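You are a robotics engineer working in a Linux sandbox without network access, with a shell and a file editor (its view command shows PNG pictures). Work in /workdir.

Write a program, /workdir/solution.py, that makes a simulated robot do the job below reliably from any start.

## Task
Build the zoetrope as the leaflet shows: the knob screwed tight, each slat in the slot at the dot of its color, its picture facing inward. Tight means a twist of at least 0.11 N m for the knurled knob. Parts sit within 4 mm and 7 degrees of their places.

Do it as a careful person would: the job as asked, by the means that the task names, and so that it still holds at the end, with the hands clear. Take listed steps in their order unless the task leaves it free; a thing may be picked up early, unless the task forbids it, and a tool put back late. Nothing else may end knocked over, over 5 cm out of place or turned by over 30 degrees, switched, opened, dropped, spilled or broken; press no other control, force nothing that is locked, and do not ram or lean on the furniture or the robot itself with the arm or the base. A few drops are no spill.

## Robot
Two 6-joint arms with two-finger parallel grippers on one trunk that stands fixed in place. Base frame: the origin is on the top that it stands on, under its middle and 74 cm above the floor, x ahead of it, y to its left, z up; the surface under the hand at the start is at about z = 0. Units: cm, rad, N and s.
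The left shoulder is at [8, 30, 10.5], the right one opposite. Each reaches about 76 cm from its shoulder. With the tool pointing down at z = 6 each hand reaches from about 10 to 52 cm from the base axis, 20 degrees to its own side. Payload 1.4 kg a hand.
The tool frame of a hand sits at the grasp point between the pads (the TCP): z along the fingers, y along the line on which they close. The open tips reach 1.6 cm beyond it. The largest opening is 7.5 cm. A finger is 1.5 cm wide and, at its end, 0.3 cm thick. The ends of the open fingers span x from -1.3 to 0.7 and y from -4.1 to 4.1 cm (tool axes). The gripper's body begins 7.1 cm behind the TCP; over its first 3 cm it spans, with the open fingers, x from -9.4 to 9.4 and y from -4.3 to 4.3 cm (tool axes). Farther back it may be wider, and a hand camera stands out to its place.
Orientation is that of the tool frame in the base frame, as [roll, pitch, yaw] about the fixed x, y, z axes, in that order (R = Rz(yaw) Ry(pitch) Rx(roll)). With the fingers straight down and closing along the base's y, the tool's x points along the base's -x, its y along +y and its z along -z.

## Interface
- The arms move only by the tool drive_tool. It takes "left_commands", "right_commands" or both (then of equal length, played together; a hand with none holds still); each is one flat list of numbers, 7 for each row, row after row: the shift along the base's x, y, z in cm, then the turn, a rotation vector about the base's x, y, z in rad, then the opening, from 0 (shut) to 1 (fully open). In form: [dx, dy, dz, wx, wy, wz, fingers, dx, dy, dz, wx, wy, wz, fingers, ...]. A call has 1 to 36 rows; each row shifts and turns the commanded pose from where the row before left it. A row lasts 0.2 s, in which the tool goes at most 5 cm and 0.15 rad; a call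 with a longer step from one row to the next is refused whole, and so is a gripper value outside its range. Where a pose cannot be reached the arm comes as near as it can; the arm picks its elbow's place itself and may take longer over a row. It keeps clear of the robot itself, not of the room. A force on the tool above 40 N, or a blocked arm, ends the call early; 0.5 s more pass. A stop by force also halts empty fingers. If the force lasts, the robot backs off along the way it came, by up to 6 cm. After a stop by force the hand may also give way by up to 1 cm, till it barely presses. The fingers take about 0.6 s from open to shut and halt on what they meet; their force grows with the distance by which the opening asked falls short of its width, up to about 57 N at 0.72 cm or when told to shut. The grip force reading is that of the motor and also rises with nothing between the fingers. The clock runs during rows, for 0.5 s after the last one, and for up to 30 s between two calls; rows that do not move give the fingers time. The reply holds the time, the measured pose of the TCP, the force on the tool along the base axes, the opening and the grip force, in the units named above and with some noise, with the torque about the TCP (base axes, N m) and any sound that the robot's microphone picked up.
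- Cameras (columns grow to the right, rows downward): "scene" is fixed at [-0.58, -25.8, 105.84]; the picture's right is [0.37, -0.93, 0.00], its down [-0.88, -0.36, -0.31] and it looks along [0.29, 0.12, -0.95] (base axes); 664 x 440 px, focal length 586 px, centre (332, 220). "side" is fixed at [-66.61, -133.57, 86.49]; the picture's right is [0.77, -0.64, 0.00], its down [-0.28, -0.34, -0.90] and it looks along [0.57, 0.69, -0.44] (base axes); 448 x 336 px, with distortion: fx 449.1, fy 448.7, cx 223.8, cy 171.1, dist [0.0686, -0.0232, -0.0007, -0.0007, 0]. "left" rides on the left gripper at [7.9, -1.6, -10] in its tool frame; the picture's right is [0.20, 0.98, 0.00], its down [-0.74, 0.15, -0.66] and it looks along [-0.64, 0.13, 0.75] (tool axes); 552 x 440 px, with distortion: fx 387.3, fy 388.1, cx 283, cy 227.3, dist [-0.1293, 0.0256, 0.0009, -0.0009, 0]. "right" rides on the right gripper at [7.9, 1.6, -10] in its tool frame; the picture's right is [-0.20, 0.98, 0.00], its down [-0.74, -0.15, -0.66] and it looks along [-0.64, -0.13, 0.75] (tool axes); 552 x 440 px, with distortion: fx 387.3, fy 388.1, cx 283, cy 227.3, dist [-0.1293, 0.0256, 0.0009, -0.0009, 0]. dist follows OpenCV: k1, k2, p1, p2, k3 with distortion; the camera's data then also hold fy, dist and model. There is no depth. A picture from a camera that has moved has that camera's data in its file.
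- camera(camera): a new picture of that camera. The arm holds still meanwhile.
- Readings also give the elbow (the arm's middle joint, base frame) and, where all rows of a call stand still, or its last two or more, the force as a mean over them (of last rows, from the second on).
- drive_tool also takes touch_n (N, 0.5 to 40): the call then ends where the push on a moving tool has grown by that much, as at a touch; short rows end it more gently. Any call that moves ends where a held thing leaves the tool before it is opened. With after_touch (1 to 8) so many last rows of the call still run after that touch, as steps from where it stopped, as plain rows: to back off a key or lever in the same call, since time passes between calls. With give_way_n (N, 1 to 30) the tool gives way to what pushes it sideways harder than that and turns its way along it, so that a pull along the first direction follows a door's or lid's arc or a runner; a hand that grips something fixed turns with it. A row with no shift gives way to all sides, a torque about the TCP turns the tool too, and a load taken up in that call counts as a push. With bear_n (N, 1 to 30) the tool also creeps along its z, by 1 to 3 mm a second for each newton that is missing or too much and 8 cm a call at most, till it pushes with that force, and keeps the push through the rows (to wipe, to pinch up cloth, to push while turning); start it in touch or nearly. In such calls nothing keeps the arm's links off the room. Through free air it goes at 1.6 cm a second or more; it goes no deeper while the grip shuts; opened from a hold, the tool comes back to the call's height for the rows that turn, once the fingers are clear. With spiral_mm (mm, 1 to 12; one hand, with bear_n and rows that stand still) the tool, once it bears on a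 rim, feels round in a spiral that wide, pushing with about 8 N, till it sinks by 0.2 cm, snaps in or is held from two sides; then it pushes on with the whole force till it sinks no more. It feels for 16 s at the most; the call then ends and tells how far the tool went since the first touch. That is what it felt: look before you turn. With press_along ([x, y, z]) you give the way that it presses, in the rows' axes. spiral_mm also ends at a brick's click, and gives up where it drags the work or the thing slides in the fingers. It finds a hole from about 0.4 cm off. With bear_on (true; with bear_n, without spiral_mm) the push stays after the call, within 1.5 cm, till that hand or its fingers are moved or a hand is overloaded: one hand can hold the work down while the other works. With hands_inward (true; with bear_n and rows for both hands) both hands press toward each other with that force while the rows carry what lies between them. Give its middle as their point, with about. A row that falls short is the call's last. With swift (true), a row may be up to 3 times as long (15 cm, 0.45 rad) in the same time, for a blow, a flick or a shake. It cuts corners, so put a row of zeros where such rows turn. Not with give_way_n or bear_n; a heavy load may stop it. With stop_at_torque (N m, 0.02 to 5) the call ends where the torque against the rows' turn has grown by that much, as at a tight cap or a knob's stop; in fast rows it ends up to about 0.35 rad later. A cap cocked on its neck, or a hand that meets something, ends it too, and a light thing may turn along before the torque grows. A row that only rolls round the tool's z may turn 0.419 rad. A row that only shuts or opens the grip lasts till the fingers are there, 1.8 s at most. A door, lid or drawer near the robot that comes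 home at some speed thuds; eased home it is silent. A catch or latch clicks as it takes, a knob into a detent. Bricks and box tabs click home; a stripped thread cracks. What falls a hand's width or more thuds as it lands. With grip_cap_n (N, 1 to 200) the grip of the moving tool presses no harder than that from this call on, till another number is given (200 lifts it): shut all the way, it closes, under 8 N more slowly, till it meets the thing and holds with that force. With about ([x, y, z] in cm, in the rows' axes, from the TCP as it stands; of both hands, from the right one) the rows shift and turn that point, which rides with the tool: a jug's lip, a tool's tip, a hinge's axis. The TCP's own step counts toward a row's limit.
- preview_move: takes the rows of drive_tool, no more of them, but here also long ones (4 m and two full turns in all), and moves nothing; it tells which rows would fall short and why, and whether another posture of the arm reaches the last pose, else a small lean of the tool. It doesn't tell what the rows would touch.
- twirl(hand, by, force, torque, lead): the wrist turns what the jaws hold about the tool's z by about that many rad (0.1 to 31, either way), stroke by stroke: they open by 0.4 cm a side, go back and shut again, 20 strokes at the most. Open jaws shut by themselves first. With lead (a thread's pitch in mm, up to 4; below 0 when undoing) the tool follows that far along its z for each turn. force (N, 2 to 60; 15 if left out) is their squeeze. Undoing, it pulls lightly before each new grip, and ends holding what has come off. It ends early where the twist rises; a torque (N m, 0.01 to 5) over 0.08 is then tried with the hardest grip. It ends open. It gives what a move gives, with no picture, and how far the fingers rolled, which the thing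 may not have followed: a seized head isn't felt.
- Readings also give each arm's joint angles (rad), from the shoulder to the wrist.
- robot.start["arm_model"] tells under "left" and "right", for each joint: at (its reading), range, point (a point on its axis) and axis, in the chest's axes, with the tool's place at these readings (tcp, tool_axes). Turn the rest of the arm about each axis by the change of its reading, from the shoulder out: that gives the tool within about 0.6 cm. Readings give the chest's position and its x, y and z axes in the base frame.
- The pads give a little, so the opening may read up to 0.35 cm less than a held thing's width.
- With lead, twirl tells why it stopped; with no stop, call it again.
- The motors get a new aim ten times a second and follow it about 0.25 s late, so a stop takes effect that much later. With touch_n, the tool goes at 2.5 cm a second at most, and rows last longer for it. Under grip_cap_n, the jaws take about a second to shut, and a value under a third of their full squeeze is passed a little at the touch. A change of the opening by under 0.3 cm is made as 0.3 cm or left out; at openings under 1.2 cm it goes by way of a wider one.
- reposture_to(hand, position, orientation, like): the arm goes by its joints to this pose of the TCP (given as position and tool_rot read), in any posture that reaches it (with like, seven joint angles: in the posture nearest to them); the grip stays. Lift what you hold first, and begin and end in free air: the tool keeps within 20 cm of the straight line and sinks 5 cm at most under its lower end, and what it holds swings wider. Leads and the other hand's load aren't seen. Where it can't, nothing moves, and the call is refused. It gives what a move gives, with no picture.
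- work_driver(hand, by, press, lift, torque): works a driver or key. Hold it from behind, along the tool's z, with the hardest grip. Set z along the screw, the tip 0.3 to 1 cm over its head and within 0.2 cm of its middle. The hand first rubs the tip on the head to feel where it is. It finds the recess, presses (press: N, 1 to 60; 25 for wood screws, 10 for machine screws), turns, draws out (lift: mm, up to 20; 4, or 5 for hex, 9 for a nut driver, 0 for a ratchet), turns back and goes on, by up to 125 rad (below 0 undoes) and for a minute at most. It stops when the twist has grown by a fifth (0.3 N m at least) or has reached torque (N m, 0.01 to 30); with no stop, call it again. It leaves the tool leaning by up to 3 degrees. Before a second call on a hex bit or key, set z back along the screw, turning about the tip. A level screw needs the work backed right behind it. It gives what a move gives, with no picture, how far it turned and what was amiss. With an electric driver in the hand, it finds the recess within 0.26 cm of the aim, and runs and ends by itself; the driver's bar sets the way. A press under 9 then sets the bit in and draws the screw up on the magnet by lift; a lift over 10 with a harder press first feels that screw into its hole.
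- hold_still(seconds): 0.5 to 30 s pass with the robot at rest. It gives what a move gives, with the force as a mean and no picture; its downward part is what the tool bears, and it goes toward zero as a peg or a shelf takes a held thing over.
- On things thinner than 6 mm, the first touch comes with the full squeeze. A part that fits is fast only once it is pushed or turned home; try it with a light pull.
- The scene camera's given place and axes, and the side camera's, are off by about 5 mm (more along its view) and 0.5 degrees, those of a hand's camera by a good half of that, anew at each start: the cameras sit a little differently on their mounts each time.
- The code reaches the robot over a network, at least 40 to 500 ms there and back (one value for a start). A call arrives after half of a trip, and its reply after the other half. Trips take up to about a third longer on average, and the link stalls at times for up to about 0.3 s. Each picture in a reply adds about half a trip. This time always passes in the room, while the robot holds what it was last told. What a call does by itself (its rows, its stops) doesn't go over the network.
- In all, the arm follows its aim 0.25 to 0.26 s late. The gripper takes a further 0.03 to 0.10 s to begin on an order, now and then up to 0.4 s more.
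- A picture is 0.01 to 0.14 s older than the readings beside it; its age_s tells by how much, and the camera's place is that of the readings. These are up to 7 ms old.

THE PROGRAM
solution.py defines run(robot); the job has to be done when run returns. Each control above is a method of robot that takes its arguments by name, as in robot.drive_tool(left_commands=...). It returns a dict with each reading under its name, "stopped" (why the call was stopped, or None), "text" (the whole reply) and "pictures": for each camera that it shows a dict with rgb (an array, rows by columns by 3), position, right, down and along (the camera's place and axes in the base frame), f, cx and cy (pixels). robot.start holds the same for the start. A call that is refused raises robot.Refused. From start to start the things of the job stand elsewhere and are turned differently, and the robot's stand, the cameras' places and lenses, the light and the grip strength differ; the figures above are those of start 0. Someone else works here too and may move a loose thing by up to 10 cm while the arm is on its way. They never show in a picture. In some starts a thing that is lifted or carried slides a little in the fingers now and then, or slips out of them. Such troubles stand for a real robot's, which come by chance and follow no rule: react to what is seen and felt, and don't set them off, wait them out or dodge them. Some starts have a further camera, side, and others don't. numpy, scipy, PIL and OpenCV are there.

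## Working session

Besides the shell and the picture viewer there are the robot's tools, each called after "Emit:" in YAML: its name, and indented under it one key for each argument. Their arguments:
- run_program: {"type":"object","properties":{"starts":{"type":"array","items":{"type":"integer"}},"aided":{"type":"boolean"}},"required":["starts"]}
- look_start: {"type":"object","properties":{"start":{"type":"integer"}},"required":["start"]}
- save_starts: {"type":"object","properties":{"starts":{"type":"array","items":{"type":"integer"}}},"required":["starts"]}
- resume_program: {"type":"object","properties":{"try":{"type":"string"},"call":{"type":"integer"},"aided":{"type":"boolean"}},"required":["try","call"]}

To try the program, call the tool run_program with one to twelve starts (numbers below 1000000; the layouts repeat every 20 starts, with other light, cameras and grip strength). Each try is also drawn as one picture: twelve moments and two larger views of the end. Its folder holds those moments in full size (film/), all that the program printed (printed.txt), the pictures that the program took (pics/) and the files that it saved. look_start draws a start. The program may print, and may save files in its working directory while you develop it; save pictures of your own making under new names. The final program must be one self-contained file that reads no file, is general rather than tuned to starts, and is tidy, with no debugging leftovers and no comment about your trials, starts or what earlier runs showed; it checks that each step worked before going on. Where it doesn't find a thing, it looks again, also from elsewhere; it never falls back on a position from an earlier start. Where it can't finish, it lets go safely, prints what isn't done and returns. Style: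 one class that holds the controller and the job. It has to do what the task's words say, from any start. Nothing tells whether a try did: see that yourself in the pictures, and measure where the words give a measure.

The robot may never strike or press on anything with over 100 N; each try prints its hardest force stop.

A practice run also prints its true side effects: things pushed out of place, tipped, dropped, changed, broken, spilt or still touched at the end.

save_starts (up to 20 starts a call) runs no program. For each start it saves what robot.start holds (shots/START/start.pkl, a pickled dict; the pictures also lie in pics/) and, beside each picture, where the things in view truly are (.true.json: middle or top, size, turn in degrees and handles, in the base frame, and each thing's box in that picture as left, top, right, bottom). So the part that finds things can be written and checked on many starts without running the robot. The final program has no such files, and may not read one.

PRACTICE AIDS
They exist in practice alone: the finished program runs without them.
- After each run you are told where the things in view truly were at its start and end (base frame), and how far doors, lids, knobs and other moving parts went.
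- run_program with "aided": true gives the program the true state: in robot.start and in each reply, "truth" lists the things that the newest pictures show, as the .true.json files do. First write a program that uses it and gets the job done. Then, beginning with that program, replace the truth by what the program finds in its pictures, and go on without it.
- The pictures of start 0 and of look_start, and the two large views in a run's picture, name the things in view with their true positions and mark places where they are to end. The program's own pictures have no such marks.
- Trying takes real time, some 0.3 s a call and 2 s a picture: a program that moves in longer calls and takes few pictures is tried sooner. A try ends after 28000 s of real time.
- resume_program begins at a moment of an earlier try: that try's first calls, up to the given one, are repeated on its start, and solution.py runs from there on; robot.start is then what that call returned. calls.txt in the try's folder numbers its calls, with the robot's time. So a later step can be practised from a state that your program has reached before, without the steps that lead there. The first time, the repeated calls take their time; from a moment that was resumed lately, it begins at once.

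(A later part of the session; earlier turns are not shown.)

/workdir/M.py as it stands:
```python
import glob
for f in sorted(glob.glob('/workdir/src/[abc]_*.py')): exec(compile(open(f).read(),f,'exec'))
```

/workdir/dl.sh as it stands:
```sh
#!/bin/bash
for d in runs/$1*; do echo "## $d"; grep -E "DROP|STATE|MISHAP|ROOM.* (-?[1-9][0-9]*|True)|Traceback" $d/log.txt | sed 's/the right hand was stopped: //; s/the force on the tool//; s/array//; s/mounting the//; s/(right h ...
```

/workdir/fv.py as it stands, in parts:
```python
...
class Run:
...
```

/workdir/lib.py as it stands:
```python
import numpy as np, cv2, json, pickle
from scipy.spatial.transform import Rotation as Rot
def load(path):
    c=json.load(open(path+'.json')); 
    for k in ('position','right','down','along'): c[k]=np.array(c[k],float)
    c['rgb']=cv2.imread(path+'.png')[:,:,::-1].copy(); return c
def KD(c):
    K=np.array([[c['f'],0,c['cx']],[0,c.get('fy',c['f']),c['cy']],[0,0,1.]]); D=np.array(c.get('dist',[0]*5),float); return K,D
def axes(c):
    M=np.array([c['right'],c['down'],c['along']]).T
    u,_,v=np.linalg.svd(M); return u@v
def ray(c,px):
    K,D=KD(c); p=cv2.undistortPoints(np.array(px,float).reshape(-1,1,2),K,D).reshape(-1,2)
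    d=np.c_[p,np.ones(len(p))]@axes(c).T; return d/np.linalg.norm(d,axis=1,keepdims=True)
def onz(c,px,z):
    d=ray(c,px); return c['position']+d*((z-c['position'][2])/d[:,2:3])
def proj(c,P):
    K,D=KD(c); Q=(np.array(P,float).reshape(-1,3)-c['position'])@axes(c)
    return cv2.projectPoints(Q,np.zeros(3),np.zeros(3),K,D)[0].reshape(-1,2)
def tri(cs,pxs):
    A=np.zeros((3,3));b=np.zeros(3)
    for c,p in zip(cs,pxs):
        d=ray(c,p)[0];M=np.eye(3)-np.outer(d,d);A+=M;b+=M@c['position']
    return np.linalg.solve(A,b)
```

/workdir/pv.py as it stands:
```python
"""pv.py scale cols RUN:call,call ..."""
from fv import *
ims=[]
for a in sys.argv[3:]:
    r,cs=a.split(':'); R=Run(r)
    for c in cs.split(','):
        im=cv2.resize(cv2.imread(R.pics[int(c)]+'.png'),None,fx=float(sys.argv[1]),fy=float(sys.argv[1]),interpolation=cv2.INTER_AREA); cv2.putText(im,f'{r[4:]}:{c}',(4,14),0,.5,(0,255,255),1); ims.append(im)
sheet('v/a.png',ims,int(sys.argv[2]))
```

Emit:
run_program:
  starts: [297,43,108,171,234,318]
  aided: true

```text
start 297: the program ran to its end; ended at 780 s after 670 calls; force stops 0; side effects: none; picture: runs/030_start297/film.png
truly, at the start (base frame, cm): zoetrope foot middle [21.3, -18.0, 4.6], turned -22.0 degrees; brass bearing middle [21.0, -41.8, 1.1], turned 84.0 degrees; slotted disc middle [33.8, -48.2, 1.9], turned -96.0 degrees; red slat middle [26.4, 9.5, 5.4], turned -90.0 degrees; orange slat middle [39.6, 16.5, 5.4], turned -90.0 degrees; yellow slat middle [19.8, 16.5, 5.4], turned -90.0 degrees; green slat middle [33.0, 9.5, 5.4], turned -90.0 degrees; teal slat middle [19.8, 2.5, 5.4], turned -90.0 degrees; blue slat middle [39.6, 2.5, 5.4], turned -90.0 degrees; purple slat middle [26.4, 2.5, 5.4],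 turned -90.0 degrees; pink slat middle [19.8, 9.5, 5.4], turned -90.0 degrees; brown slat middle [33.0, 16.5, 5.4], turned -90.0 degrees; white slat middle [26.4, 16.5, 5.4], turned -90.0 degrees; knurled knob middle [19.9, -51.7, 1.5], turned 84.0 degrees; green audio plug middle [39.1, 28.4, 1.1], turned 90.0 degrees; red audio plug middle [39.1, 32.8, 1.1], turned 90.0 degrees
truly, at the end (base frame, cm): zoetrope foot middle [20.7, -12.0, 4.6], turned -23.0 degrees; brass bearing middle [20.7, -12.0, 4.2], turned 155.0 degrees; slotted disc middle [20.7, -12.0, 6.4], turned 8.0 degrees; red slat middle [26.4, 9.5, 5.4], turned -90.0 degrees; orange slat middle [39.6, 16.5, 5.4], turned -90.0 degrees; yellow slat middle [19.8, 16.5, 5.4], turned -90.0 degrees; green slat middle [33.0, 9.5, 5.4], turned -90.0 degrees; teal slat middle [19.8, 2.5, 5.4], turned -90.0 degrees; blue slat middle [39.6, 2.5, 5.4], turned -90.0 degrees; purple slat middle [26.4, 2.5, 5.4], turned -90.0 degrees; pink slat middle [19.8, 9.5, 5.4], turned -90.0 degrees; brown slat middle [33.0, 16.5, 5.4], turned -90.0 degrees; white slat middle [26.4, 16.5, 5.4], turned -90.0 degrees; knurled knob middle [18.7, -14.8, 6.5], turned 91.0 degrees; zoetrope tray middle [29.9, -47.8, 0.6], turned -96.0 degrees; yellow audio lead middle [26.1, 40.6, 0.6]
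mounting the bearing: the bearing slipped out of the right hand
mounting the bearing: the bearing slipped out of the right hand
mounting the bearing: the bearing slipped out of the right hand
mounting the bearing: the bearing slipped out of the right hand
mounting the disc: the disc slipped out of the right hand
mounting the disc: the disc slipped out of the right hand
mounting the knob: the knob slipped out of the right hand
mounting the knob: the knob is not seen on the spindle
mounting the knob: the right hand was stopped: stopped in row 3 (right hand): t
mounting the knob: the right hand was stopped: stopped in row 3 (right hand): t
mounting the knob: the knob is not where it was
mounting the knob: the right hand was stopped: stopped in row 3 (right hand): t
mounting the knob: the knob was not found
mounting the knob: the knob was not found
mounting the knob: the knob was not found
mounting the knob: the right hand was stopped: stopped in row 3 (right hand): t
mounting the knob: the knob was not found
mounting the knob: the knob is not where it was
mounting the knob: the right hand was stopped: stopped in row 2 (right hand): t
mounting the knob: the knob was not found
Not done: mounting the knob

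start 43: the program ran to its end; ended at 401 s after 316 calls; force stops 0; side effects: none; picture: runs/030_start43/film.png
truly, at the start (base frame, cm): zoetrope foot middle [33.1, -17.5, 4.6], turned 143.0 degrees; brass bearing middle [25.4, -39.0, 1.1], turned 95.0 degrees; slotted disc middle [39.3, -42.7, 1.9], turned -85.0 degrees; red slat middle [32.1, 9.9, 5.4], turned -88.0 degrees; orange slat middle [45.0, 17.4, 5.4], turned -88.0 degrees; yellow slat middle [25.3, 16.6, 5.4], turned -88.0 degrees; green slat middle [38.7, 10.2, 5.4], turned -88.0 degrees; teal slat middle [25.8, 2.6, 5.4], turned -88.0 degrees; blue slat middle [45.6, 3.4, 5.4], turned -88.0 degrees; purple slat middle [32.4, 2.9, 5.4], turned -88.0 degrees; pink slat middle [25.5, 9.6, 5.4], turned -88.0 degrees; brown slat middle [38.4, 17.2, 5.4], turned -88.0 degrees; white slat middle [31.9, 16.9, 5.4], turned -88.0 degrees; knurled knob middle [26.3, -48.9, 1.5], turned 95.0 degrees; red audio plug middle [39.1, 30.4, 1.1], turned 90.0 degrees; green audio plug middle [39.1, 26.0, 1.1], turned 90.0 degrees
truly, at the end (base frame, cm): zoetrope foot middle [20.2, -11.8, 4.6], turned 143.0 degrees; brass bearing middle [20.2, -11.8, 4.2], turned 149.0 degrees; slotted disc middle [20.2, -11.8, 6.4], turned -29.0 degrees; red slat middle [32.1, 9.9, 5.4], turned -88.0 degrees; orange slat middle [45.0, 17.4, 5.4], turned -88.0 degrees; yellow slat middle [25.3, 16.6, 5.4], turned -88.0 degrees; green slat middle [38.7, 10.2, 5.4], turned -88.0 degrees; teal slat middle [25.8, 2.6, 5.4], turned -88.0 degrees; blue slat middle [45.6, 3.4, 5.4], turned -88.0 degrees; purple slat middle [32.4, 2.9, 5.4], turned -88.0 degrees; pink slat middle [25.5, 9.6, 5.4],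 turned -88.0 degrees; brown slat middle [38.4, 17.2, 5.4], turned -88.0 degrees; white slat middle [31.9, 16.9, 5.4], turned -88.0 degrees; knurled knob middle [20.2, -11.8, 9.7], turned 135.0 degrees; yellow audio lead middle [31.1, 40.6, 0.6]; zoetrope tray middle [22.2, -47.4, 0.6], turned -141.0 degrees
mounting the bearing: the bearing slipped out of the right hand
mounting the bearing: the right hand missed the bearing
mounting the bearing: the bearing slipped out of the right hand
mounting the bearing: the bearing slipped out of the right hand
mounting the bearing: the bearing slipped out of the right hand
mounting the disc: the disc slipped out of the right hand
mounting the disc: the disc slipped out of the right hand
The zoetrope is built.

start 108: the program ran to its end; ended at 510 s after 446 calls; force stops 0; side effects: none; picture: runs/030_start108/film.png
truly, at the start (base frame, cm): zoetrope foot middle [34.0, -18.6, 4.6], turned -61.0 degrees; brass bearing middle [24.0, -40.6, 1.1], turned 88.0 degrees; slotted disc middle [37.3, -46.1, 1.9], turned -92.0 degrees; red slat middle [28.5, 10.2, 5.4], turned -91.0 degrees; orange slat middle [41.8, 17.1, 5.4], turned -91.0 degrees; yellow slat middle [22.0, 17.3, 5.4], turned -91.0 degrees; green slat middle [35.1, 10.1, 5.4], turned -91.0 degrees; teal slat middle [21.8, 3.3, 5.4], turned -91.0 degrees; blue slat middle [41.6, 3.1, 5.4], turned -91.0 degrees; purple slat middle [28.4, 3.2, 5.4], turned -91.0 degrees; pink slat middle [21.9, 10.3, 5.4], turned -91.0 degrees; brown slat middle [35.2, 17.1, 5.4], turned -91.0 degrees; white slat middle [28.6, 17.2, 5.4], turned -91.0 degrees; knurled knob middle [23.6, -50.6, 1.5], turned 88.0 degrees; red audio plug middle [39.1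, 30.4, 1.1], turned 90.0 degrees; green audio plug middle [39.1, 26.0, 1.1], turned 90.0 degrees
truly, at the end (base frame, cm): zoetrope foot middle [20.8, -11.8, 4.6], turned -61.0 degrees; brass bearing middle [20.8, -11.8, 4.2], turned -151.0 degrees; slotted disc middle [20.8, -11.8, 6.4], turned -6.0 degrees; red slat middle [28.5, 10.2, 5.4], turned -91.0 degrees; orange slat middle [41.8, 17.1, 5.4], turned -91.0 degrees; yellow slat middle [22.0, 17.3, 5.4], turned -91.0 degrees; green slat middle [35.1, 10.1, 5.4], turned -91.0 degrees; teal slat middle [21.8, 3.3, 5.4], turned -91.0 degrees; blue slat middle [41.6, 3.1, 5.4], turned -91.0 degrees; purple slat middle [28.4, 3.2, 5.4], turned -91.0 degrees; pink slat middle [21.9, 10.3, 5.4], turned -91.0 degrees; brown slat middle [35.2, 17.1, 5.4], turned -91.0 degrees; white slat middle [28.6, 17.2, 5.4], turned -91.0 degrees; knurled knob middle [20.8, -11.8, 9.7], turned 19.0 degrees; yellow audio lead middle [31.1, 40.6, 0.6]; zoetrope tray middle [35.6, -43.8, 0.6], turned -73.0 degrees
mounting the bearing: the bearing slipped out of the right hand
mounting the bearing: the bearing slipped out of the right hand
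mounting the bearing: the bearing slipped out of the right hand
mounting the bearing: the bearing slipped out of the right hand
mounting the disc: the disc slipped out of the right hand
mounting the disc: the disc slipped out of the right hand
mounting the knob: the knob slipped out of the right hand
mounting the knob: the right hand was stopped: stopped in row 1 (right hand): t
mounting the knob: the right hand was stopped: stopped in row 2 (right hand): t
mounting the knob: the right hand missed the knob
mounting the knob: the right hand was stopped: stopped in row 2 (right hand): t
mounting the knob: the right hand missed the knob
The zoetrope is built.

start 171: the program ran to its end; ended at 597 s after 414 calls; force stops 0; side effects: none; picture: runs/030_start171/film.png
truly, at the start (base frame, cm): zoetrope foot middle [34.9, -15.2, 4.6], turned 175.0 degrees; brass bearing middle [24.7, -42.7, 1.1], turned 91.0 degrees; slotted disc middle [38.3, -47.4, 1.9], turned -89.0 degrees; red slat middle [31.0, 10.0, 5.4], turned -94.0 degrees; orange slat middle [44.6, 16.2, 5.4], turned -94.0 degrees; yellow slat middle [24.8, 17.4, 5.4], turned -94.0 degrees; green slat middle [37.6, 9.6, 5.4], turned -94.0 degrees; teal slat middle [24.0, 3.4, 5.4], turned -94.0 degrees; blue slat middle [43.8, 2.2, 5.4], turned -94.0 degrees; purple slat middle [30.6, 3.0, 5.4], turned -94.0 degrees; pink slat middle [24.4, 10.4, 5.4], turned -94.0 degrees; brown slat middle [38.0, 16.6, 5.4], turned -94.0 degrees; white slat middle [31.4, 17.0, 5.4], turned -94.0 degrees; knurled knob middle [24.9, -52.7, 1.5], turned 91.0 degrees; red audio plug middle [39.1, 30.4, 1.1], turned 90.0 degrees; green audio plug middle [39.1, 26.0, 1.1], turned 90.0 degrees
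truly, at the end (base frame, cm): zoetrope foot middle [19.8, -11.1, 4.6], turned -180.0 degrees; brass bearing middle [19.8, -11.2, 4.2], turned -58.0 degrees; slotted disc middle [19.8, -11.2, 6.4], turned 4.0 degrees; red slat middle [31.0, 10.0, 5.4], turned -94.0 degrees; orange slat middle [44.6, 16.2, 5.4], turned -94.0 degrees; yellow slat middle [24.8, 17.4, 5.4], turned -94.0 degrees; green slat middle [37.6, 9.6, 5.4], turned -94.0 degrees; teal slat middle [24.0, 3.4, 5.4], turned -94.0 degrees; blue slat middle [43.8, 2.2, 5.4], turned -94.0 degrees; purple slat middle [30.6, 3.0, 5.4], turned -94.0 degrees; pink slat middle [24.4, 10.4, 5.4], turned -94.0 degrees; brown slat middle [38.0, 16.6, 5.4], turned -94.0 degrees; white slat middle [31.4, 17.0, 5.4], turned -94.0 degrees; knurled knob middle [19.8, -11.1, 9.7], turned -41.0 degrees; zoetrope tray middle [34.5, -47.4, 0.6], turned -89.0 degrees; yellow audio lead middle [31.1, 40.6, 0.6]
mounting the bearing: the bearing slipped out of the right hand
mounting the bearing: the bearing slipped out of the right hand
mounting the bearing: the right hand missed the bearing
mounting the bearing: the bearing slipped out of the right hand
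mounting the bearing: the bearing slipped out of the right hand
mounting the disc: the disc slipped out of the right hand
mounting the disc: the disc slipped out of the right hand
mounting the disc: the disc is not where it was
mounting the knob: the knob slipped out of the right hand
mounting the knob: the right hand was stopped: stopped in row 7 (right hand): t
The zoetrope is built.

start 234: the program ran to its end; ended at 506 s after 323 calls; force stops 0; side effects: none; picture: runs/030_start234/film.png
truly, at the start (base frame, cm): zoetrope foot middle [25.1, -18.4, 4.6], turned -6.0 degrees; brass bearing middle [19.3, -40.3, 1.1], turned 89.0 degrees; slotted disc middle [32.8, -45.6, 1.9], turned -91.0 degrees; red slat middle [26.7, 14.4, 5.4], turned -93.0 degrees; orange slat middle [40.2, 20.7, 5.4], turned -93.0 degrees; yellow slat middle [20.5, 21.8, 5.4], turned -93.0 degrees; green slat middle [33.2, 14.1, 5.4], turned -93.0 degrees; teal slat middle [19.7, 7.8, 5.4], turned -93.0 degrees; blue slat middle [39.4, 6.7, 5.4], turned -93.0 degrees; purple slat middle [26.3, 7.4, 5.4], turned -93.0 degrees; pink slat middle [20.1, 14.8, 5.4], turned -93.0 degrees; brown slat middle [33.6, 21.1, 5.4], turned -93.0 degrees; white slat middle [27.0, 21.4, 5.4], turned -93.0 degrees; knurled knob middle [19.2, -50.3, 1.5], turned 89.0 degrees; green audio plug middle [39.1, 33.4, 1.1], turned 90.0 degrees; green audio plug middle [34.1, 31.0, 1.1], turned 90.0 degrees
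truly, at the end (base frame, cm): zoetrope foot middle [20.1, -7.2, 4.6], turned -6.0 degrees; brass bearing middle [20.1, -7.3, 4.2], turned -52.0 degrees; slotted disc middle [20.1, -7.3, 6.4], turned 3.0 degrees; red slat middle [26.7, 14.4, 5.4], turned -93.0 degrees; orange slat middle [40.2, 20.7, 5.4], turned -93.0 degrees; yellow slat middle [20.5, 21.8, 5.4], turned -93.0 degrees; green slat middle [33.2, 14.1, 5.4], turned -93.0 degrees; teal slat middle [19.7, 7.8, 5.4], turned -93.0 degrees; blue slat middle [39.4, 6.7, 5.4], turned -93.0 degrees; purple slat middle [26.3, 7.4, 5.4], turned -93.0 degrees; pink slat middle [20.1, 14.8, 5.4], turned -93.0 degrees; brown slat middle [33.6, 21.1, 5.4], turned -93.0 degrees; white slat middle [27.0, 21.4, 5.4], turned -93.0 degrees; knurled knob middle [20.1, -7.2, 9.7], turned -142.0 degrees; yellow audio plug middle [34.1, 44.2, 1.1], turned 90.0 degrees; zoetrope tray middle [28.8, -45.5, 0.6], turned -91.0 degrees
mounting the bearing: the bearing slipped out of the right hand
mounting the bearing: the bearing slipped out of the right hand
mounting the bearing: the bearing slipped out of the right hand
mounting the bearing: the bearing slipped out of the right hand
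mounting the disc: the disc slipped out of the right hand
mounting the disc: the disc slipped out of the right hand
mounting the knob: the knob slipped out of the right hand
The zoetrope is built.

start 318: the program ran to its end; ended at 405 s after 330 calls; force stops 0; side effects: none; picture: runs/030_start318/film.png
truly, at the start (base frame, cm): zoetrope foot middle [39.0, -13.4, 4.6], turned -118.0 degrees; brass bearing middle [24.5, -42.1, 1.1], turned 93.0 degrees; slotted disc middle [38.2, -46.4, 1.9], turned -87.0 degrees; red slat middle [32.0, 9.4, 5.4], turned -88.0 degrees; orange slat middle [44.9, 17.0, 5.4], turned -88.0 degrees; yellow slat middle [25.1, 16.1, 5.4], turned -88.0 degrees; green slat middle [38.6, 9.7, 5.4], turned -88.0 degrees; teal slat middle [25.7, 2.1, 5.4], turned -88.0 degrees; blue slat middle [45.5, 3.0, 5.4], turned -88.0 degrees; purple slat middle [32.3, 2.4, 5.4], turned -88.0 degrees; pink slat middle [25.4, 9.1, 5.4], turned -88.0 degrees; brown slat middle [38.3, 16.7, 5.4], turned -88.0 degrees; white slat middle [31.7, 16.4, 5.4], turned -88.0 degrees; knurled knob middle [24.9, -52.0, 1.5], turned 93.0 degrees; red audio plug middle [39.1, 30.4, 1.1], turned 90.0 degrees; green audio plug middle [39.1, 26.0, 1.1], turned 90.0 degrees
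truly, at the end (base frame, cm): zoetrope foot middle [20.0, -12.9, 4.6], turned -118.0 degrees; brass bearing middle [20.0, -12.9, 4.2], turned -47.0 degrees; slotted disc middle [20.0, -12.9, 6.4], turned -3.0 degrees; red slat middle [32.0, 9.4, 5.4], turned -88.0 degrees; orange slat middle [44.9, 17.0, 5.4], turned -88.0 degrees; yellow slat middle [25.1, 16.1, 5.4], turned -88.0 degrees; green slat middle [38.6, 9.7, 5.4], turned -88.0 degrees; teal slat middle [25.7, 2.1, 5.4], turned -88.0 degrees; blue slat middle [45.5, 3.0, 5.4], turned -88.0 degrees; purple slat middle [32.3, 2.4, 5.4], turned -88.0 degrees; pink slat middle [25.4, 9.1, 5.4], turned -88.0 degrees; brown slat middle [38.3, 16.7, 5.4], turned -88.0 degrees; white slat middle [31.7, 16.4, 5.4], turned -88.0 degrees; knurled knob middle [20.0, -12.9, 9.7], turned 140.0 degrees; yellow audio lead middle [31.1, 40.6, 0.6]; zoetrope tray middle [34.5, -46.5, 0.6], turned -87.0 degrees
mounting the bearing: the bearing slipped out of the right hand
mounting the bearing: the bearing slipped out of the right hand
mounting the bearing: the bearing slipped out of the right hand
mounting the bearing: the bearing slipped out of the right hand
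mounting the disc: the disc slipped out of the right hand
mounting the disc: the disc slipped out of the right hand
mounting the knob: the knob slipped out of the right hand
The zoetrope is built.
```

```bash
cd /workdir && ./dl.sh 030_start43 | cut -c1-200 | head -40; ./dl.sh 030_start297 | cut -c1-200 | sed -n 1,70p
```

```text
## runs/030_start43
[62 t79] DROP bearing at [ 23.54 -29.31   6.2 ] d 8.4
[75 t97] STATE 75 bearing None [([24.0, -30.9, 1.2], 124.0, 32)]
[79 t100] STATE 79 bearing None [([24.0, -30.9, 1.2], 124.0, 32)]
[81 t103] STATE 81 bearing None [([24.0, -30.9, 1.2], 124.0, 32)]
[86 t111] STATE 86 bearing (([ 24.43, -30.95,   0.4 ]), 18, 127) [([24.0, -30.9, 1.2], 124.0, 32)]
[93 t122] MISHAP  bearing the right hand missed the bearing
[109 t145] STATE 109 bearing None [([24.3, -28.7, 0.7], 136.0, 0)]
[113 t148]   ROOM bearing 60 False
[121 t159] DROP bearing at [ 24.13 -28.67   8.14] d 9.3
[134 t179] STATE 134 bearing None [([24.2, -28.6, 0.7], 137.0, 0)]
[138 t180]   ROOM bearing 60 False
[150 t194] DROP bearing at [ 24.22 -28.49   8.15] d 8.9
[163 t214] STATE 163 bearing None [([24.5, -28.0, 0.7], 118.0, 0)]
[167 t215]   ROOM bearing 70 False
[175 t228] DROP bearing at [ 23.17 -23.28  14.  ] d 13.9
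[187 t247] STATE 187 bearing None [([23.8, -24.9, 0.7], 113.0, 0)]
[224 t290] DROP disc at [ 24.08 -44.32   6.2 ] d 5.6
[245 t319] DROP disc at [ 23.61 -40.75   6.24] d 9.4
[295 t373]   ROOM knob 20 False
[303 t382] DROP knob at [ 15.05 -28.93   6.2 ] d 13.8
## runs/030_start297
[58 t76] DROP bearing at [ 20.81 -32.63   6.2 ] d 8.3
[71 t94] STATE 71 bearing None [([20.7, -33.4, 1.2], 99.0, 28)]
[75 t97] STATE 75 bearing None [([20.7, -33.4, 1.2], 99.0, 28)]
[77 t100] STATE 77 bearing (([ 21.52, -33.96,   0.7 ]), 26, 131) [([20.7, -33.4, 1.2], 99.0, 28)]
[90 t120] STATE 90 bearing None [([21.3, -41.2, 1.1], 47.0, 0)]
[102 t134] DROP bearing at [ 20.96 -30.95   6.2 ] d 10.7
[115 t152] STATE 115 bearing None [([21.0, -32.6, 0.7], 76.0, 0)]
[119 t155] STATE 119 bearing None [([21.0, -32.6, 0.7], 76.0, 0)]
[121 t158] STATE 121 bearing None [([21.0, -32.6, 0.7], 76.0, 0)]
[125 t160]   ROOM bearing -60 False
[139 t175] DROP bearing at [ 20.87 -31.02  14.  ] d 11.1
[153 t192] STATE 153 bearing None [([21.0, -31.9, 0.7], 80.0, 0)]
[157 t194]   ROOM bearing -40 False
[165 t207] DROP bearing at [ 20.9  -24.16  14.  ] d 18.2
[177 t223] STATE 177 bearing None [([20.8, -25.4, 0.7], 113.0, 0)]
[181 t226] STATE 181 bearing None [([20.8, -25.4, 0.7], 113.0, 0)]
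[183 t230] STATE 183 bearing None [([20.8, -25.4, 0.7], 113.0, 0)]
[188 t238] STATE 188 bearing None [([20.8, -25.4, 0.7], 113.0, 0)]
[223 t278] DROP disc at [ 30.55 -39.88   6.2 ] d 8.1
[248 t311] DROP disc at [ 28.88 -34.83   6.3 ] d 13.9
[305 t375] DROP knob at [ 20.03 -35.78   6.2 ] d 16.4
[316 t390] STATE 316 knob None [([20.1, -37.5, 1.5], 123.0, 0)]
[323 t398] STATE 323 knob None [([20.1, -37.5, 1.5], 123.0, 0)]
[327 t400]   ROOM knob 0 True
[357 t445] MISHAP  knob the knob is not seen on the spindle
[367 t454] STATE 367 knob None [([18.4, -14.7, 6.5], 81.0, 179)]
[371 t459] STATE 371 knob (([ 20.64, -14.16,   2.76]), 153, -39) [([18.4, -14.7, 6.5], 81.0, 179)]
[375 t466] MISHAP  knob stopped in row 3 :  changed by as much as was asked; the commanded pose now lies on the row
[384 t474] STATE 384 knob None [([18.7, -14.8, 6.5], 91.0, 180)]
[388 t477] STATE 388 knob (([ 19.67, -13.99,   5.1 ]), 36, 165) [([18.7, -14.8, 6.5], 91.0, 180)]
[392 t483] MISHAP  knob stopped in row 3 :  changed by as much as was asked; the commanded pose now lies on the row
[401 t490] STATE 401 knob None [([18.7, -14.8, 6.5], 91.0, 180)]
[403 t492] MISHAP  knob the knob is not where it was
[411 t497] STATE 411 knob None [([18.7, -14.8, 6.5], 91.0, 180)]
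[415 t500] STATE 415 knob (([ 19.61, -13.92,   4.64]), 148, -32) [([18.7, -14.8, 6.5], 91.0, 180)]
[420 t510] MISHAP  knob stopped in row 3 :  changed by as much as was asked; the commanded pose now lies on the row
[429 t520] STATE 429 knob None [([18.7, -14.8, 6.5], 91.0, 180)]
[433 t522] STATE 433 knob None [([18.7, -14.8, 6.5], 91.0, 180)]
[447 t540] STATE 447 knob None [([18.7, -14.8, 6.5], 91.0, 180)]
[461 t557] STATE 461 knob None [([18.7, -14.8, 6.5], 91.0, 180)]
[461 t557] MISHAP  knob the knob was not found
[469 t564] STATE 469 knob None [([18.7, -14.8, 6.5], 91.0, 180)]
[473 t566] STATE 473 knob None [([18.7, -14.8, 6.5], 91.0, 180)]
[475 t569] STATE 475 knob None [([18.7, -14.8, 6.5], 91.0, 180)]
[499 t598] MISHAP  knob the knob was not found
```

```bash
cd /workdir && sed -n '/^\[323 /,/^\[358 /p' runs/030_start297/log.txt | cut -c1-230; echo; python3 - <<'E'
from fv import *
R=Run('030_start43'); last=None
for c,t in R.truths:
    for x in t:
        if x['name']=='zoetrope tray':
            k=(tuple(x['centre']),x['yaw'])
            if k!=last: print(c,k)
            last=k
E
```

```text
[323 t398] STATE 323 knob None [([20.1, -37.5, 1.5], 123.0, 0)]
[323 t398]   sight 1710 knob True 0.84 49 [ 20.05 -38.68   0.45] yaw -0.0 err [-5.2  2.7 -0. ] -0.70 tool [ 18.79 -35.39  13.05] dbt 0.022 RE
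[324 t400]  r travel<finger_room<finger_room 3 d [ 0.47 -1.46 -0.05] p [19.34, -36.63, 13.74] F [0.6, 0.0, 1.2] o 4.72   
[325 t400]   sight 1712 knob True 0.91 52 [ 20.01 -38.75   0.43] yaw 0.0 err [-5.2  2.7 -0. ] -0.70 tool [ 19.3  -36.76  13.04] dbt 0.020 
[327 t400]   ROOM knob 0 True
[328 t404]  r home_in<pick<mount 4 d [ 0.71 -1.99 -8.24] p [20.18, -38.61, 5.75] F [0.6, 0.4, 0.9] o 4.72 {'touch_n': 15}  
[329 t404]   sight 1714 knob True 0.77 44 [ 20.11 -38.49  -0.17] yaw 0.0 err [-5.2  2.8 -0. ] -0.62 tool [ 20.15 -38.76   5.12] dbt 0.019 
[330 t406]  r home_in<pick<mount 2 d [-0.04  0.27 -3.12] p [20.08, -38.22, 2.57] F [-0.2, 0.2, 0.7] o 4.72 {'touch_n': 12}  
[331 t406]   sight 1716 knob True 0.70 40 [ 20.24 -38.33  -0.47] yaw 0.0 err [-5.1  2.8 -0. ] -0.68 tool [ 20.06 -38.36   1.88] dbt 0.019 
[332 t408]  r home_in<pick<mount 1 d [0.18 0.03 0.12] p [20.36, -38.26, 2.64] F [-1.8, 0.0, 0.2] o 4.72 {'touch_n': 12}  
[333 t408]   sight 1718 knob True 0.88 49 [ 20.25 -38.32  -0.5 ] yaw 0.0 err [-5.1  2.8 -0. ] -0.68 tool [ 20.36 -38.37   1.97] dbt 0.018 
[334 t409]  r fingers<grasp<take 3 d [0. 0. 0.] p [20.41, -38.25, 2.64] F [-0.3, 0.3, -0.5] o 2.5   
[335 t410]  r rise<mount<mount_knob 2 d [0.   0.   4.24] p [20.37, -38.38, 6.82] F [0.2, -0.2, -0.4] o 2.5   
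[336 t410]   load 1720 pic 336 knob p [ 20.21 -38.35   3.94] d [0.01 0.24 0.18] [-1.3 -0.8  0. ] share 0.80 45
[337 t412]  r travel<mount<mount_knob 8 d [ 0.22  9.03 -0.54] p [20.65, -29.52, 6.23] F [0.2, 0.5, -0.9] o 2.5   
[338 t416]  r travel<mount<mount_knob 14 d [-0.02 18.25  7.08] p [20.67, -11.22, 13.32] F [0.2, 0.2, -0.3] o 2.46   
[339 t416]   load 1722 pic 339 knob p [ 20.3  -11.33  11.12] d [0.   0.32 0.3 ] [-4.6 -1.4 -0. ] share 0.95 53
[339 t416]   sight 1733 disc True 0.97 332 [ 20.35 -11.4    5.49] yaw 86.6 err [-3.  -0.5 -0. ] -0.05 tool [ 20.63 -11.2   13.29] dbt 0.007 
[340 t417]  r mount<mount_knob<f 1 d [ 0.17 -0.05 -1.56] p [20.95, -11.28, 11.8] F [-1.2, -1.2, -0.4] o 2.46   
[341 t417]   load 1737 pic 341 knob p [ 20.87 -11.41   9.06] d [ 0.12 -0.12 -0.25] [-0.4  0.3  0. ] share 0.68 36
[341 t417]   sight 1743 disc True 0.97 333 [ 20.32 -11.47   5.49] yaw 86.4 err [-2.9 -0.7 -0. ] -0.06 tool [ 20.9  -11.28  11.75] dbt 0.007 
[342 t418]  r mount<mount_knob<f 1 d [-0.75 -0.15  0.56] p [20.14, -11.43, 12.33] F [1.6, 0.4, -0.6] o 2.46   
[343 t418]   load 1752 pic 343 knob p [ 19.81 -11.5   10.07] d [0.   0.29 0.24] [-4.4 -1.1 -0. ] share 0.84 46
[343 t418]   sight 1763 disc True 0.96 342 [ 20.31 -11.3    5.49] yaw 86.9 err [-3.  -0.5 -0. ] -0.09 tool [ 20.1  -11.4   12.26] dbt 0.005 
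[344 t420]  r mount<mount_knob<f 1 d [ 0.62  0.24 -0.46] p [20.7, -11.1, 11.72] F [-0.3, -0.8, -1.2] o 2.46   
[345 t420]   load 1767 pic 345 knob p [ 20.34 -11.2    9.39] d [0.01 0.26 0.16] [-3.9 -1.4 -0. ] share 0.78 43
[345 t420]   sight 1779 disc True 0.97 342 [ 20.33 -11.44   5.49] yaw 86.5 err [-2.9 -0.7 -0. ] -0.05 tool [ 20.7  -11.05  11.68] dbt 0.006 
[346 t421]  r mount<mount_knob<f 1 d [ 0.   -0.23  0.2 ] p [20.67, -11.35, 11.97] F [0.0, 0.0, -2.1] o 2.46   
[347 t421]   load 1782 pic 347 knob p [ 20.57 -11.44   9.3 ] d [ 0.1  -0.04 -0.16] [-0.4 -0.3  0. ] share 0.64 34
[347 t421]   sight 1791 disc True 0.96 337 [ 20.31 -11.48   5.49] yaw 86.5 err [-2.9 -0.7 -0. ] -0.08 tool [ 20.65 -11.32  11.9 ] dbt 0.006 
[348 t422]  r mount<mount_knob<f 1 d [-0.42 -0.08  0.32] p [20.25, -11.43, 12.28] F [0.2, 0.8, 0.1] o 2.42   
[349 t423]  r lower<mount<mount_knob 4 d [ 0.    0.   -1.84] p [20.16, -11.55, 11.45] F [-0.7, -1.8, -0.5] o 2.42 {'touch_n': 8} ["stopped in row 4 (right hand): the force on the tool changed by as much as was asked; the commanded
[350 t423]   load 1797 pic 350 knob p [ 19.93 -11.62   9.07] d [0.03 0.22 0.17] [-2.2 -1.8 -0. ] share 0.73 40
[351 t441]  r lower<mount<mount_knob 2 d [0. 0. 0.] p [20.08, -11.8, 11.43] F [1.7, 1.1, 9.5] o 2.38 {'bear_n': 8, 'spiral_mm': 6} ['the right tool went since the first touch: [0.04, -0.2, 0.0]'] 
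[352 t442]  r lower<mount<mount_knob 3 d [ 0.   0.  -1.3] p [20.1, -11.65, 11.45] F [-1.1, -1.6, -1.4] o 2.38 {'touch_n': 8} ["stopped in row 2 (right hand): the force on the tool changed by as much as was asked; the commanded pos
[353 t442]   load 1799 pic 353 knob p [ 20.16 -11.58   8.94] d [ 0.13 -0.01  0.02] [-0.8 -0.7  0. ] share 0.80 40
[354 t443]  r fingers<release<mount 3 d [0. 0. 0.] p [20.06, -11.66, 11.41] F [0.0, -0.3, -0.3] o 4.13 {'grip_cap_n': 200}  
[355 t444]  r rise<release<mount 1 d [0.   0.   1.68] p [20.14, -11.62, 13.07] F [-0.6, -0.3, -0.1] o 4.13   
[356 t445]  r travel<sits<sits 3 d [-1.73 -0.46  0.05] p [18.45, -12.11, 13.09] F [0.8, -0.4, 0.4] o 4.13   
[357 t445]   sits knob False [ 20.63 -11.29   8.66] seat 8.65 share 0.28
[357 t445] MISHAP mounting the knob the knob is not seen on the spindle
[357 t445] ===== mounting the knob
[358 t446]  r travel<sits<sits 1 d [-0.02  0.02  0.  ] p [18.44, -12.18, 13.09] F [0.1, -0.5, -0.4] o 4.13   

1 ((35.3, -43.1, 0.6), -85.0)
93 ((22.2, -47.4, 0.6), -141.0)
```

```bash
cd /workdir && sed -n '/^\[81 /,/^\[97 /p' runs/030_start43/log.txt | cut -c1-260; python3 pv.py 0.8 3 030_start43:81,86,90,96 2>&1 | tail -1; grep -n camera runs/030_start43/calls.txt | sed -n 38,52p
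```

```text
[81 t103] STATE 81 bearing None [([24.0, -30.9, 1.2], 124.0, 32)]
[81 t103]   sight 392 bearing False 0.21 14 [ 43.76 -45.7    0.4 ] yaw 0.0 err [-0.8  0.4  0. ] 0.09 tool [ 42.63 -44.26  12.75] dbt 0.014 RE
[82 t108]  r travel<surveys<find 18 d [-18.6   26.88   7.34] p [24.06, -17.35, 20.23] F [-0.2, 1.3, -0.4] o 4.7   
[85 t111]  r travel<confirm<find 8 d [ -1.27 -12.37  -7.31] p [22.87, -29.78, 12.81] F [-0.5, 0.3, 0.0] o 4.7   
[86 t111] STATE 86 bearing (array([ 24.43, -30.95,   0.4 ]), 18, 127) [([24.0, -30.9, 1.2], 124.0, 32)]
[89 t115]  r travel<set_upright<pick 7 d [ 1.5  -1.12 -3.44] p [24.18, -30.87, 9.66] F [1.4, -1.1, 0.9] o 4.7   
[90 t117]  r set_upright<pick<mount 3 d [ 0.15  0.05 -5.3 ] p [24.3, -30.7, 4.27] F [-0.2, 0.2, 0.2] o 4.7 {'touch_n': 15}  
[91 t117]   sight 484 bearing True 0.61 42 [ 24.49 -31.53   0.29] yaw 10.3 err [-1.2 -0.2  0. ] 0.08 tool [ 24.27 -30.6    4.31] dbt 0.023 RE
[92 t120]  r set_upright<pick<mount 8 d [ 0.12 -0.8  -2.98] p [24.46, -31.6, 2.13] F [0.6, 1.2, 3.3] o 4.7 {'touch_n': 8} ["stopped in row 8 (right hand): the force on the tool changed by as much as was asked; the commanded pose now lies on the row's line, as 
[93 t122]  r fingers<grasp<set_upright 3 d [0. 0. 0.] p [24.8, -31.71, 2.23] F [0.7, -1.3, 6.0] o 0.26   
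[93 t122] MISHAP mounting the bearing the right hand missed the bearing
[94 t124]  r fingers<release<f 3 d [0. 0. 0.] p [24.85, -31.71, 2.25] F [-0.3, 0.7, -0.1] o 2.04 {'grip_cap_n': 200}  
[95 t125]  r rise<release<f 5 d [ 0.    0.   10.67] p [24.51, -31.58, 12.76] F [-0.5, -0.6, -0.7] o 2.04   
[95 t125] ===== mounting the bearing
[96 t128]  r travel<confirm<find 9 d [13.63 -9.56  0.18] p [38.17, -41.32, 13.19] F [-1.3, 0.3, -0.5] o 2.04   
[97 t128]   sight 535 disc False 0.12 55 [ 39.25 -42.8    0.97] yaw 4.9 err [-0.8  0.4  0. ] 0.06 tool [ 38.15 -41.25  13.23] dbt 0.007 RE
KeyError: 90
77:77 97.6 s camera
79:79 100.2 s camera
81:81 103.5 s camera
83:83 108.6 s camera
84:84 108.8 s camera
86:86 111.6 s camera
91:91 117.5 s camera
97:97 127.8 s camera
98:98 128.6 s camera
99:99 128.9 s camera
101:101 134.5 s camera
103:103 139.7 s camera
105:105 140.7 s camera
107:107 142.0 s camera
109:109 145.5 s camera
```

```bash
cd /workdir && python3 pv.py 1 3 030_start43:86,91,109 && echo ok
```

```text
ok
```

View /workdir/v/a.png

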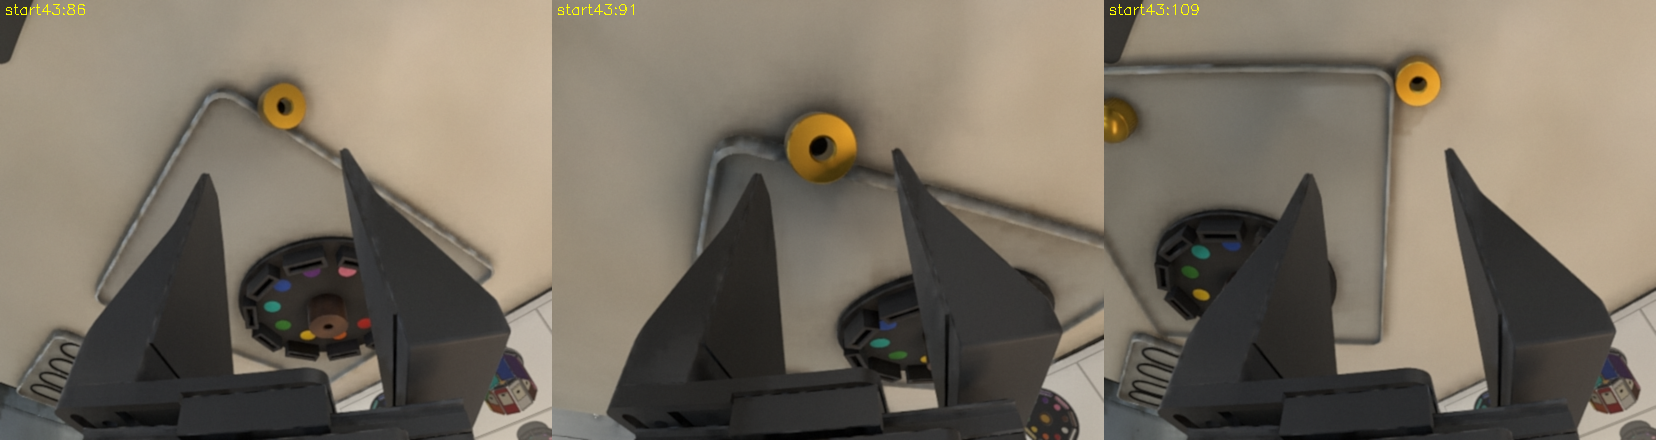

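```bash
cd /workdir && cat t_fall3.py; sed -n 1,30p t_fall.py; grep -n "def fit" -A48 src/a_core.py | sed -n 1,75p; grep -n "^[A-Z_, ]* = " src/b_kit.py
```

```text
from t_fall import *
from multiprocessing import Pool
S=states(sys.argv[1:]); seen=set(); U=[]
for s in S:
    t=s['truth'][0]; key=(s['id'].split(':')[0],tuple(np.round(t['centre'][:2],0)),t['tilt'],tuple(s['pose'][0][:2].round()))
    if key in seen: continue
    seen.add(key); U.append(s)
J=Zoetrope.__new__(Zoetrope)
J.bearing=J.new_thing("bearing", bearing_model(), TRAY_FLOOR, 2.55, brass=True); J.knob=J.new_thing("knob", knob_model(), TRAY_FLOOR, 2.55, brass=True)
def one(i):
    s=U[i]; t=s['truth'][0]; v=s['view']; thing=getattr(J,s['name']); thing.pose=s['pose']
    f=J.seen_fallen(v,thing); near=np.linalg.norm(np.array(t['centre'][:2])-s['pose'][0][:2])<3.5
    tt=t['tilt'] if s['name']=='knob' else min(t['tilt'],180-t['tilt'])
    if f is None and (not near or tt<5): return None
    return f"{s['id']:14s}{s['name'][0]} near {near} t{t['tilt']:3d} {t['centre']} | {f and (f.pose[0], round(f.tilt/DEG), round(bearing_of(f.pose[1][:,0])/DEG))}"
if __name__=='__main__':
    with Pool(2) as p: print(len(U)); print('\n'.join(x for x in p.map(one,range(len(U))) if x))
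from fv import *
import M
def states(runs):
    out=[]
    for d in sorted(sum((glob.glob(f'runs/{r}*') for r in runs),[])):
        if not os.path.exists(d+'/states.pkl'): continue
        R=Run(d)
        for s in pickle.load(open(d+'/states.pkl','rb')):
            v=make_view(load(R.pics[s['call']])); vars(v).update(s['view']); mask_solids(v)
            T=R.truth(s['call']); s['all']={k.split()[-1]:x for k,x in T.items() if k in('brass bearing','knurled knob')}
            s['view']=v; s['id']=f"{d[5:8]}_{d.split('start')[1]}:{s['call']}"; out.append(s)
    return out
def crop(v,p,n=56,sc=2.2,text=''):
    x,y=project(v,np.array(p,float)).astype(int); im=cv2.copyMakeBorder(v.rgb.astype(np.uint8)[:,:,::-1],400,400,400,400,0)
    x=np.clip(x,-300,800);y=np.clip(y,-300,700)
    im=cv2.resize(im[y+400-n:y+400+n,x+400-n:x+400+n],None,fx=sc,fy=sc,interpolation=cv2.INTER_CUBIC); cv2.putText(im,text,(2,12),0,.4,(0,255,255),1); return im
if __name__=='__main__':
    S=states(['025']); print(len(S))
    seen=set(); ims=[]
    for s in S:
        t=s['truth'][0]; key=(s['id'].split(':')[0],tuple(np.round(t['centre'][:2],0)),t['tilt'])
        if np.linalg.norm(np.array(t['centre'][:2])-s['pose'][0][:2])>3.5 or key in seen: continue
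        seen.add(key); ims.append(crop(s['view'],t['centre'],45,1.9,f"{s['id'][4:]} t{t['tilt']} z{t['centre'][2]}"))
    sheet('v/a.png',ims,8); print(len(ims))
369:def fit(view, part, prior, spread, reaches, start=None, pivot=None):
370-    """Moves the part from its prior pose till its edges lie on those in the picture.
371-
372-    spread is how far the prior may be off: three shifts, then three turns, along the part's own
373-    axes. The part spins about its origin, but it tilts about pivot if one is given.
374-    """
375-    centre = NONE if pivot is None else place(invert(prior), pivot)
376-
377-    def posed(x):
378-        tilt = rot([x[3], x[4], 0])
379-        return compose(prior, (centre + tilt @ (x[:3] - centre), tilt @ rot(x[5] * Z)))
380-
381-    x = np.zeros(6)
382-    if start is not None:
383-        shift, turn = compose(invert(prior), start)
384-        tilt = swing(Z, turn[:, 2])
385-        x = np.r_[centre + tilt.T @ (shift - centre), rotvec(tilt)[:2], bearing_of((tilt.T @ turn)[:, 0])]
386-    stiffness = information = np.diag(1 / np.asarray(spread, float) ** 2)
387-    good = weights = np.zeros(1)
388-    for reach in reaches:
389-        edges, spots, normals = edges_in_sight(view, part, posed(x))
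390-        if len(edges) < 4:
391-            good = weights = np.zeros(1)
392-            break
393-        offsets, strengths = edge_offsets(view, spots, normals, edges[:, 3], reach)
394-        slopes = np.stack([((project(view, place(posed(x + 1e-4 * e), edges[:, 0])) - spots) * normals).sum(1) / 1e-4
395-                           for e in np.eye(6)], 1)
396-        change = np.zeros(6)
397-        for scale in np.geomspace(0.6 * reach + 1, max(0.7, 0.2 * reach), 6):
398-            weights = np.minimum(strengths / 25, 1) / (1 + ((offsets - slopes @ change) / scale) ** 2) ** 2
399-            information = slopes.T @ (slopes * weights[:, None]) + stiffness
400-            change = np.linalg.solve(information, slopes.T @ (weights * offsets) - stiffness @ x)
401-        x = x + change
402-        good = (np.abs(offsets - slopes @ change) < 1.2) & (strengths > 0)
403-    return Record(pose=posed(x), share=good.mean(), count=int(good.sum()),
404-                  merit=weights.sum() - 0.5 * x @ stiffness @ x, doubt=np.sqrt(np.diag(np.linalg.inv(information))))
405-
406-
407-def best(results):
408-    return max(results, key=lambda result: result.merit)
409-
410-
411-def repainted(view, rgb):
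412-    return Record(**{**vars(view), "rgb": rgb.astype(np.float32), "tone": tone(rgb)})
413-
414-
415-def without_glare(view):
416-    """The view with brass in its own colour also where a lamp's reflection washes it out."""
417-    glare = (view.rgb[..., :2].min(2) > 243) & (view.rgb[..., 2] < 205)
5:COLOURS = {"red": (155, 52, 50), "orange": (180, 97, 40), "yellow": (150, 126, 40), "green": (55, 112, 52),
8:SLOT_ANGLE = {colour: -36 * DEG * k for k, colour in enumerate(COLOURS)}
9:LEAFLET_ORDER = ("orange", "red", "white", "brown", "pink", "yellow", "purple", "blue", "teal", "green")
10:DARK, TRAY_GREY = 55 * GREY, 130 * GREY
12:TRAY_FLOOR = 0.4
13:COLLAR_TOP, SPINDLE_TIP = 3.5, 9.2
14:BEARING_HEIGHT, PLATE_THICKNESS, HUB_TOP = 1.42, 0.57, 2.4
15:MOUNTED_PLATE = COLLAR_TOP + BEARING_HEIGHT + PLATE_THICKNESS
16:BRASS_RADIUS, BRASS_MIDDLE = 1.3, 0.72
17:KNOB_SEAT, THREAD_START = 8.0, 8.65
18:SLOT_RADIUS, SOCKET_HEIGHT = 6.853, 1.27
19:SLAT_LENGTH, SLAT_HALF_WIDTH, SLAT_HALF_THICKNESS, TONGUE_HALF_WIDTH = 10.0, 1.9, 0.2, 1.25
20:TRAY_SOCKETS = [np.array([6.6 * (row - 1.5), 7.0 * (column - 1), 0.0]) for row, column in
22:TRAY_HALF_WIDTH = 12.5
```

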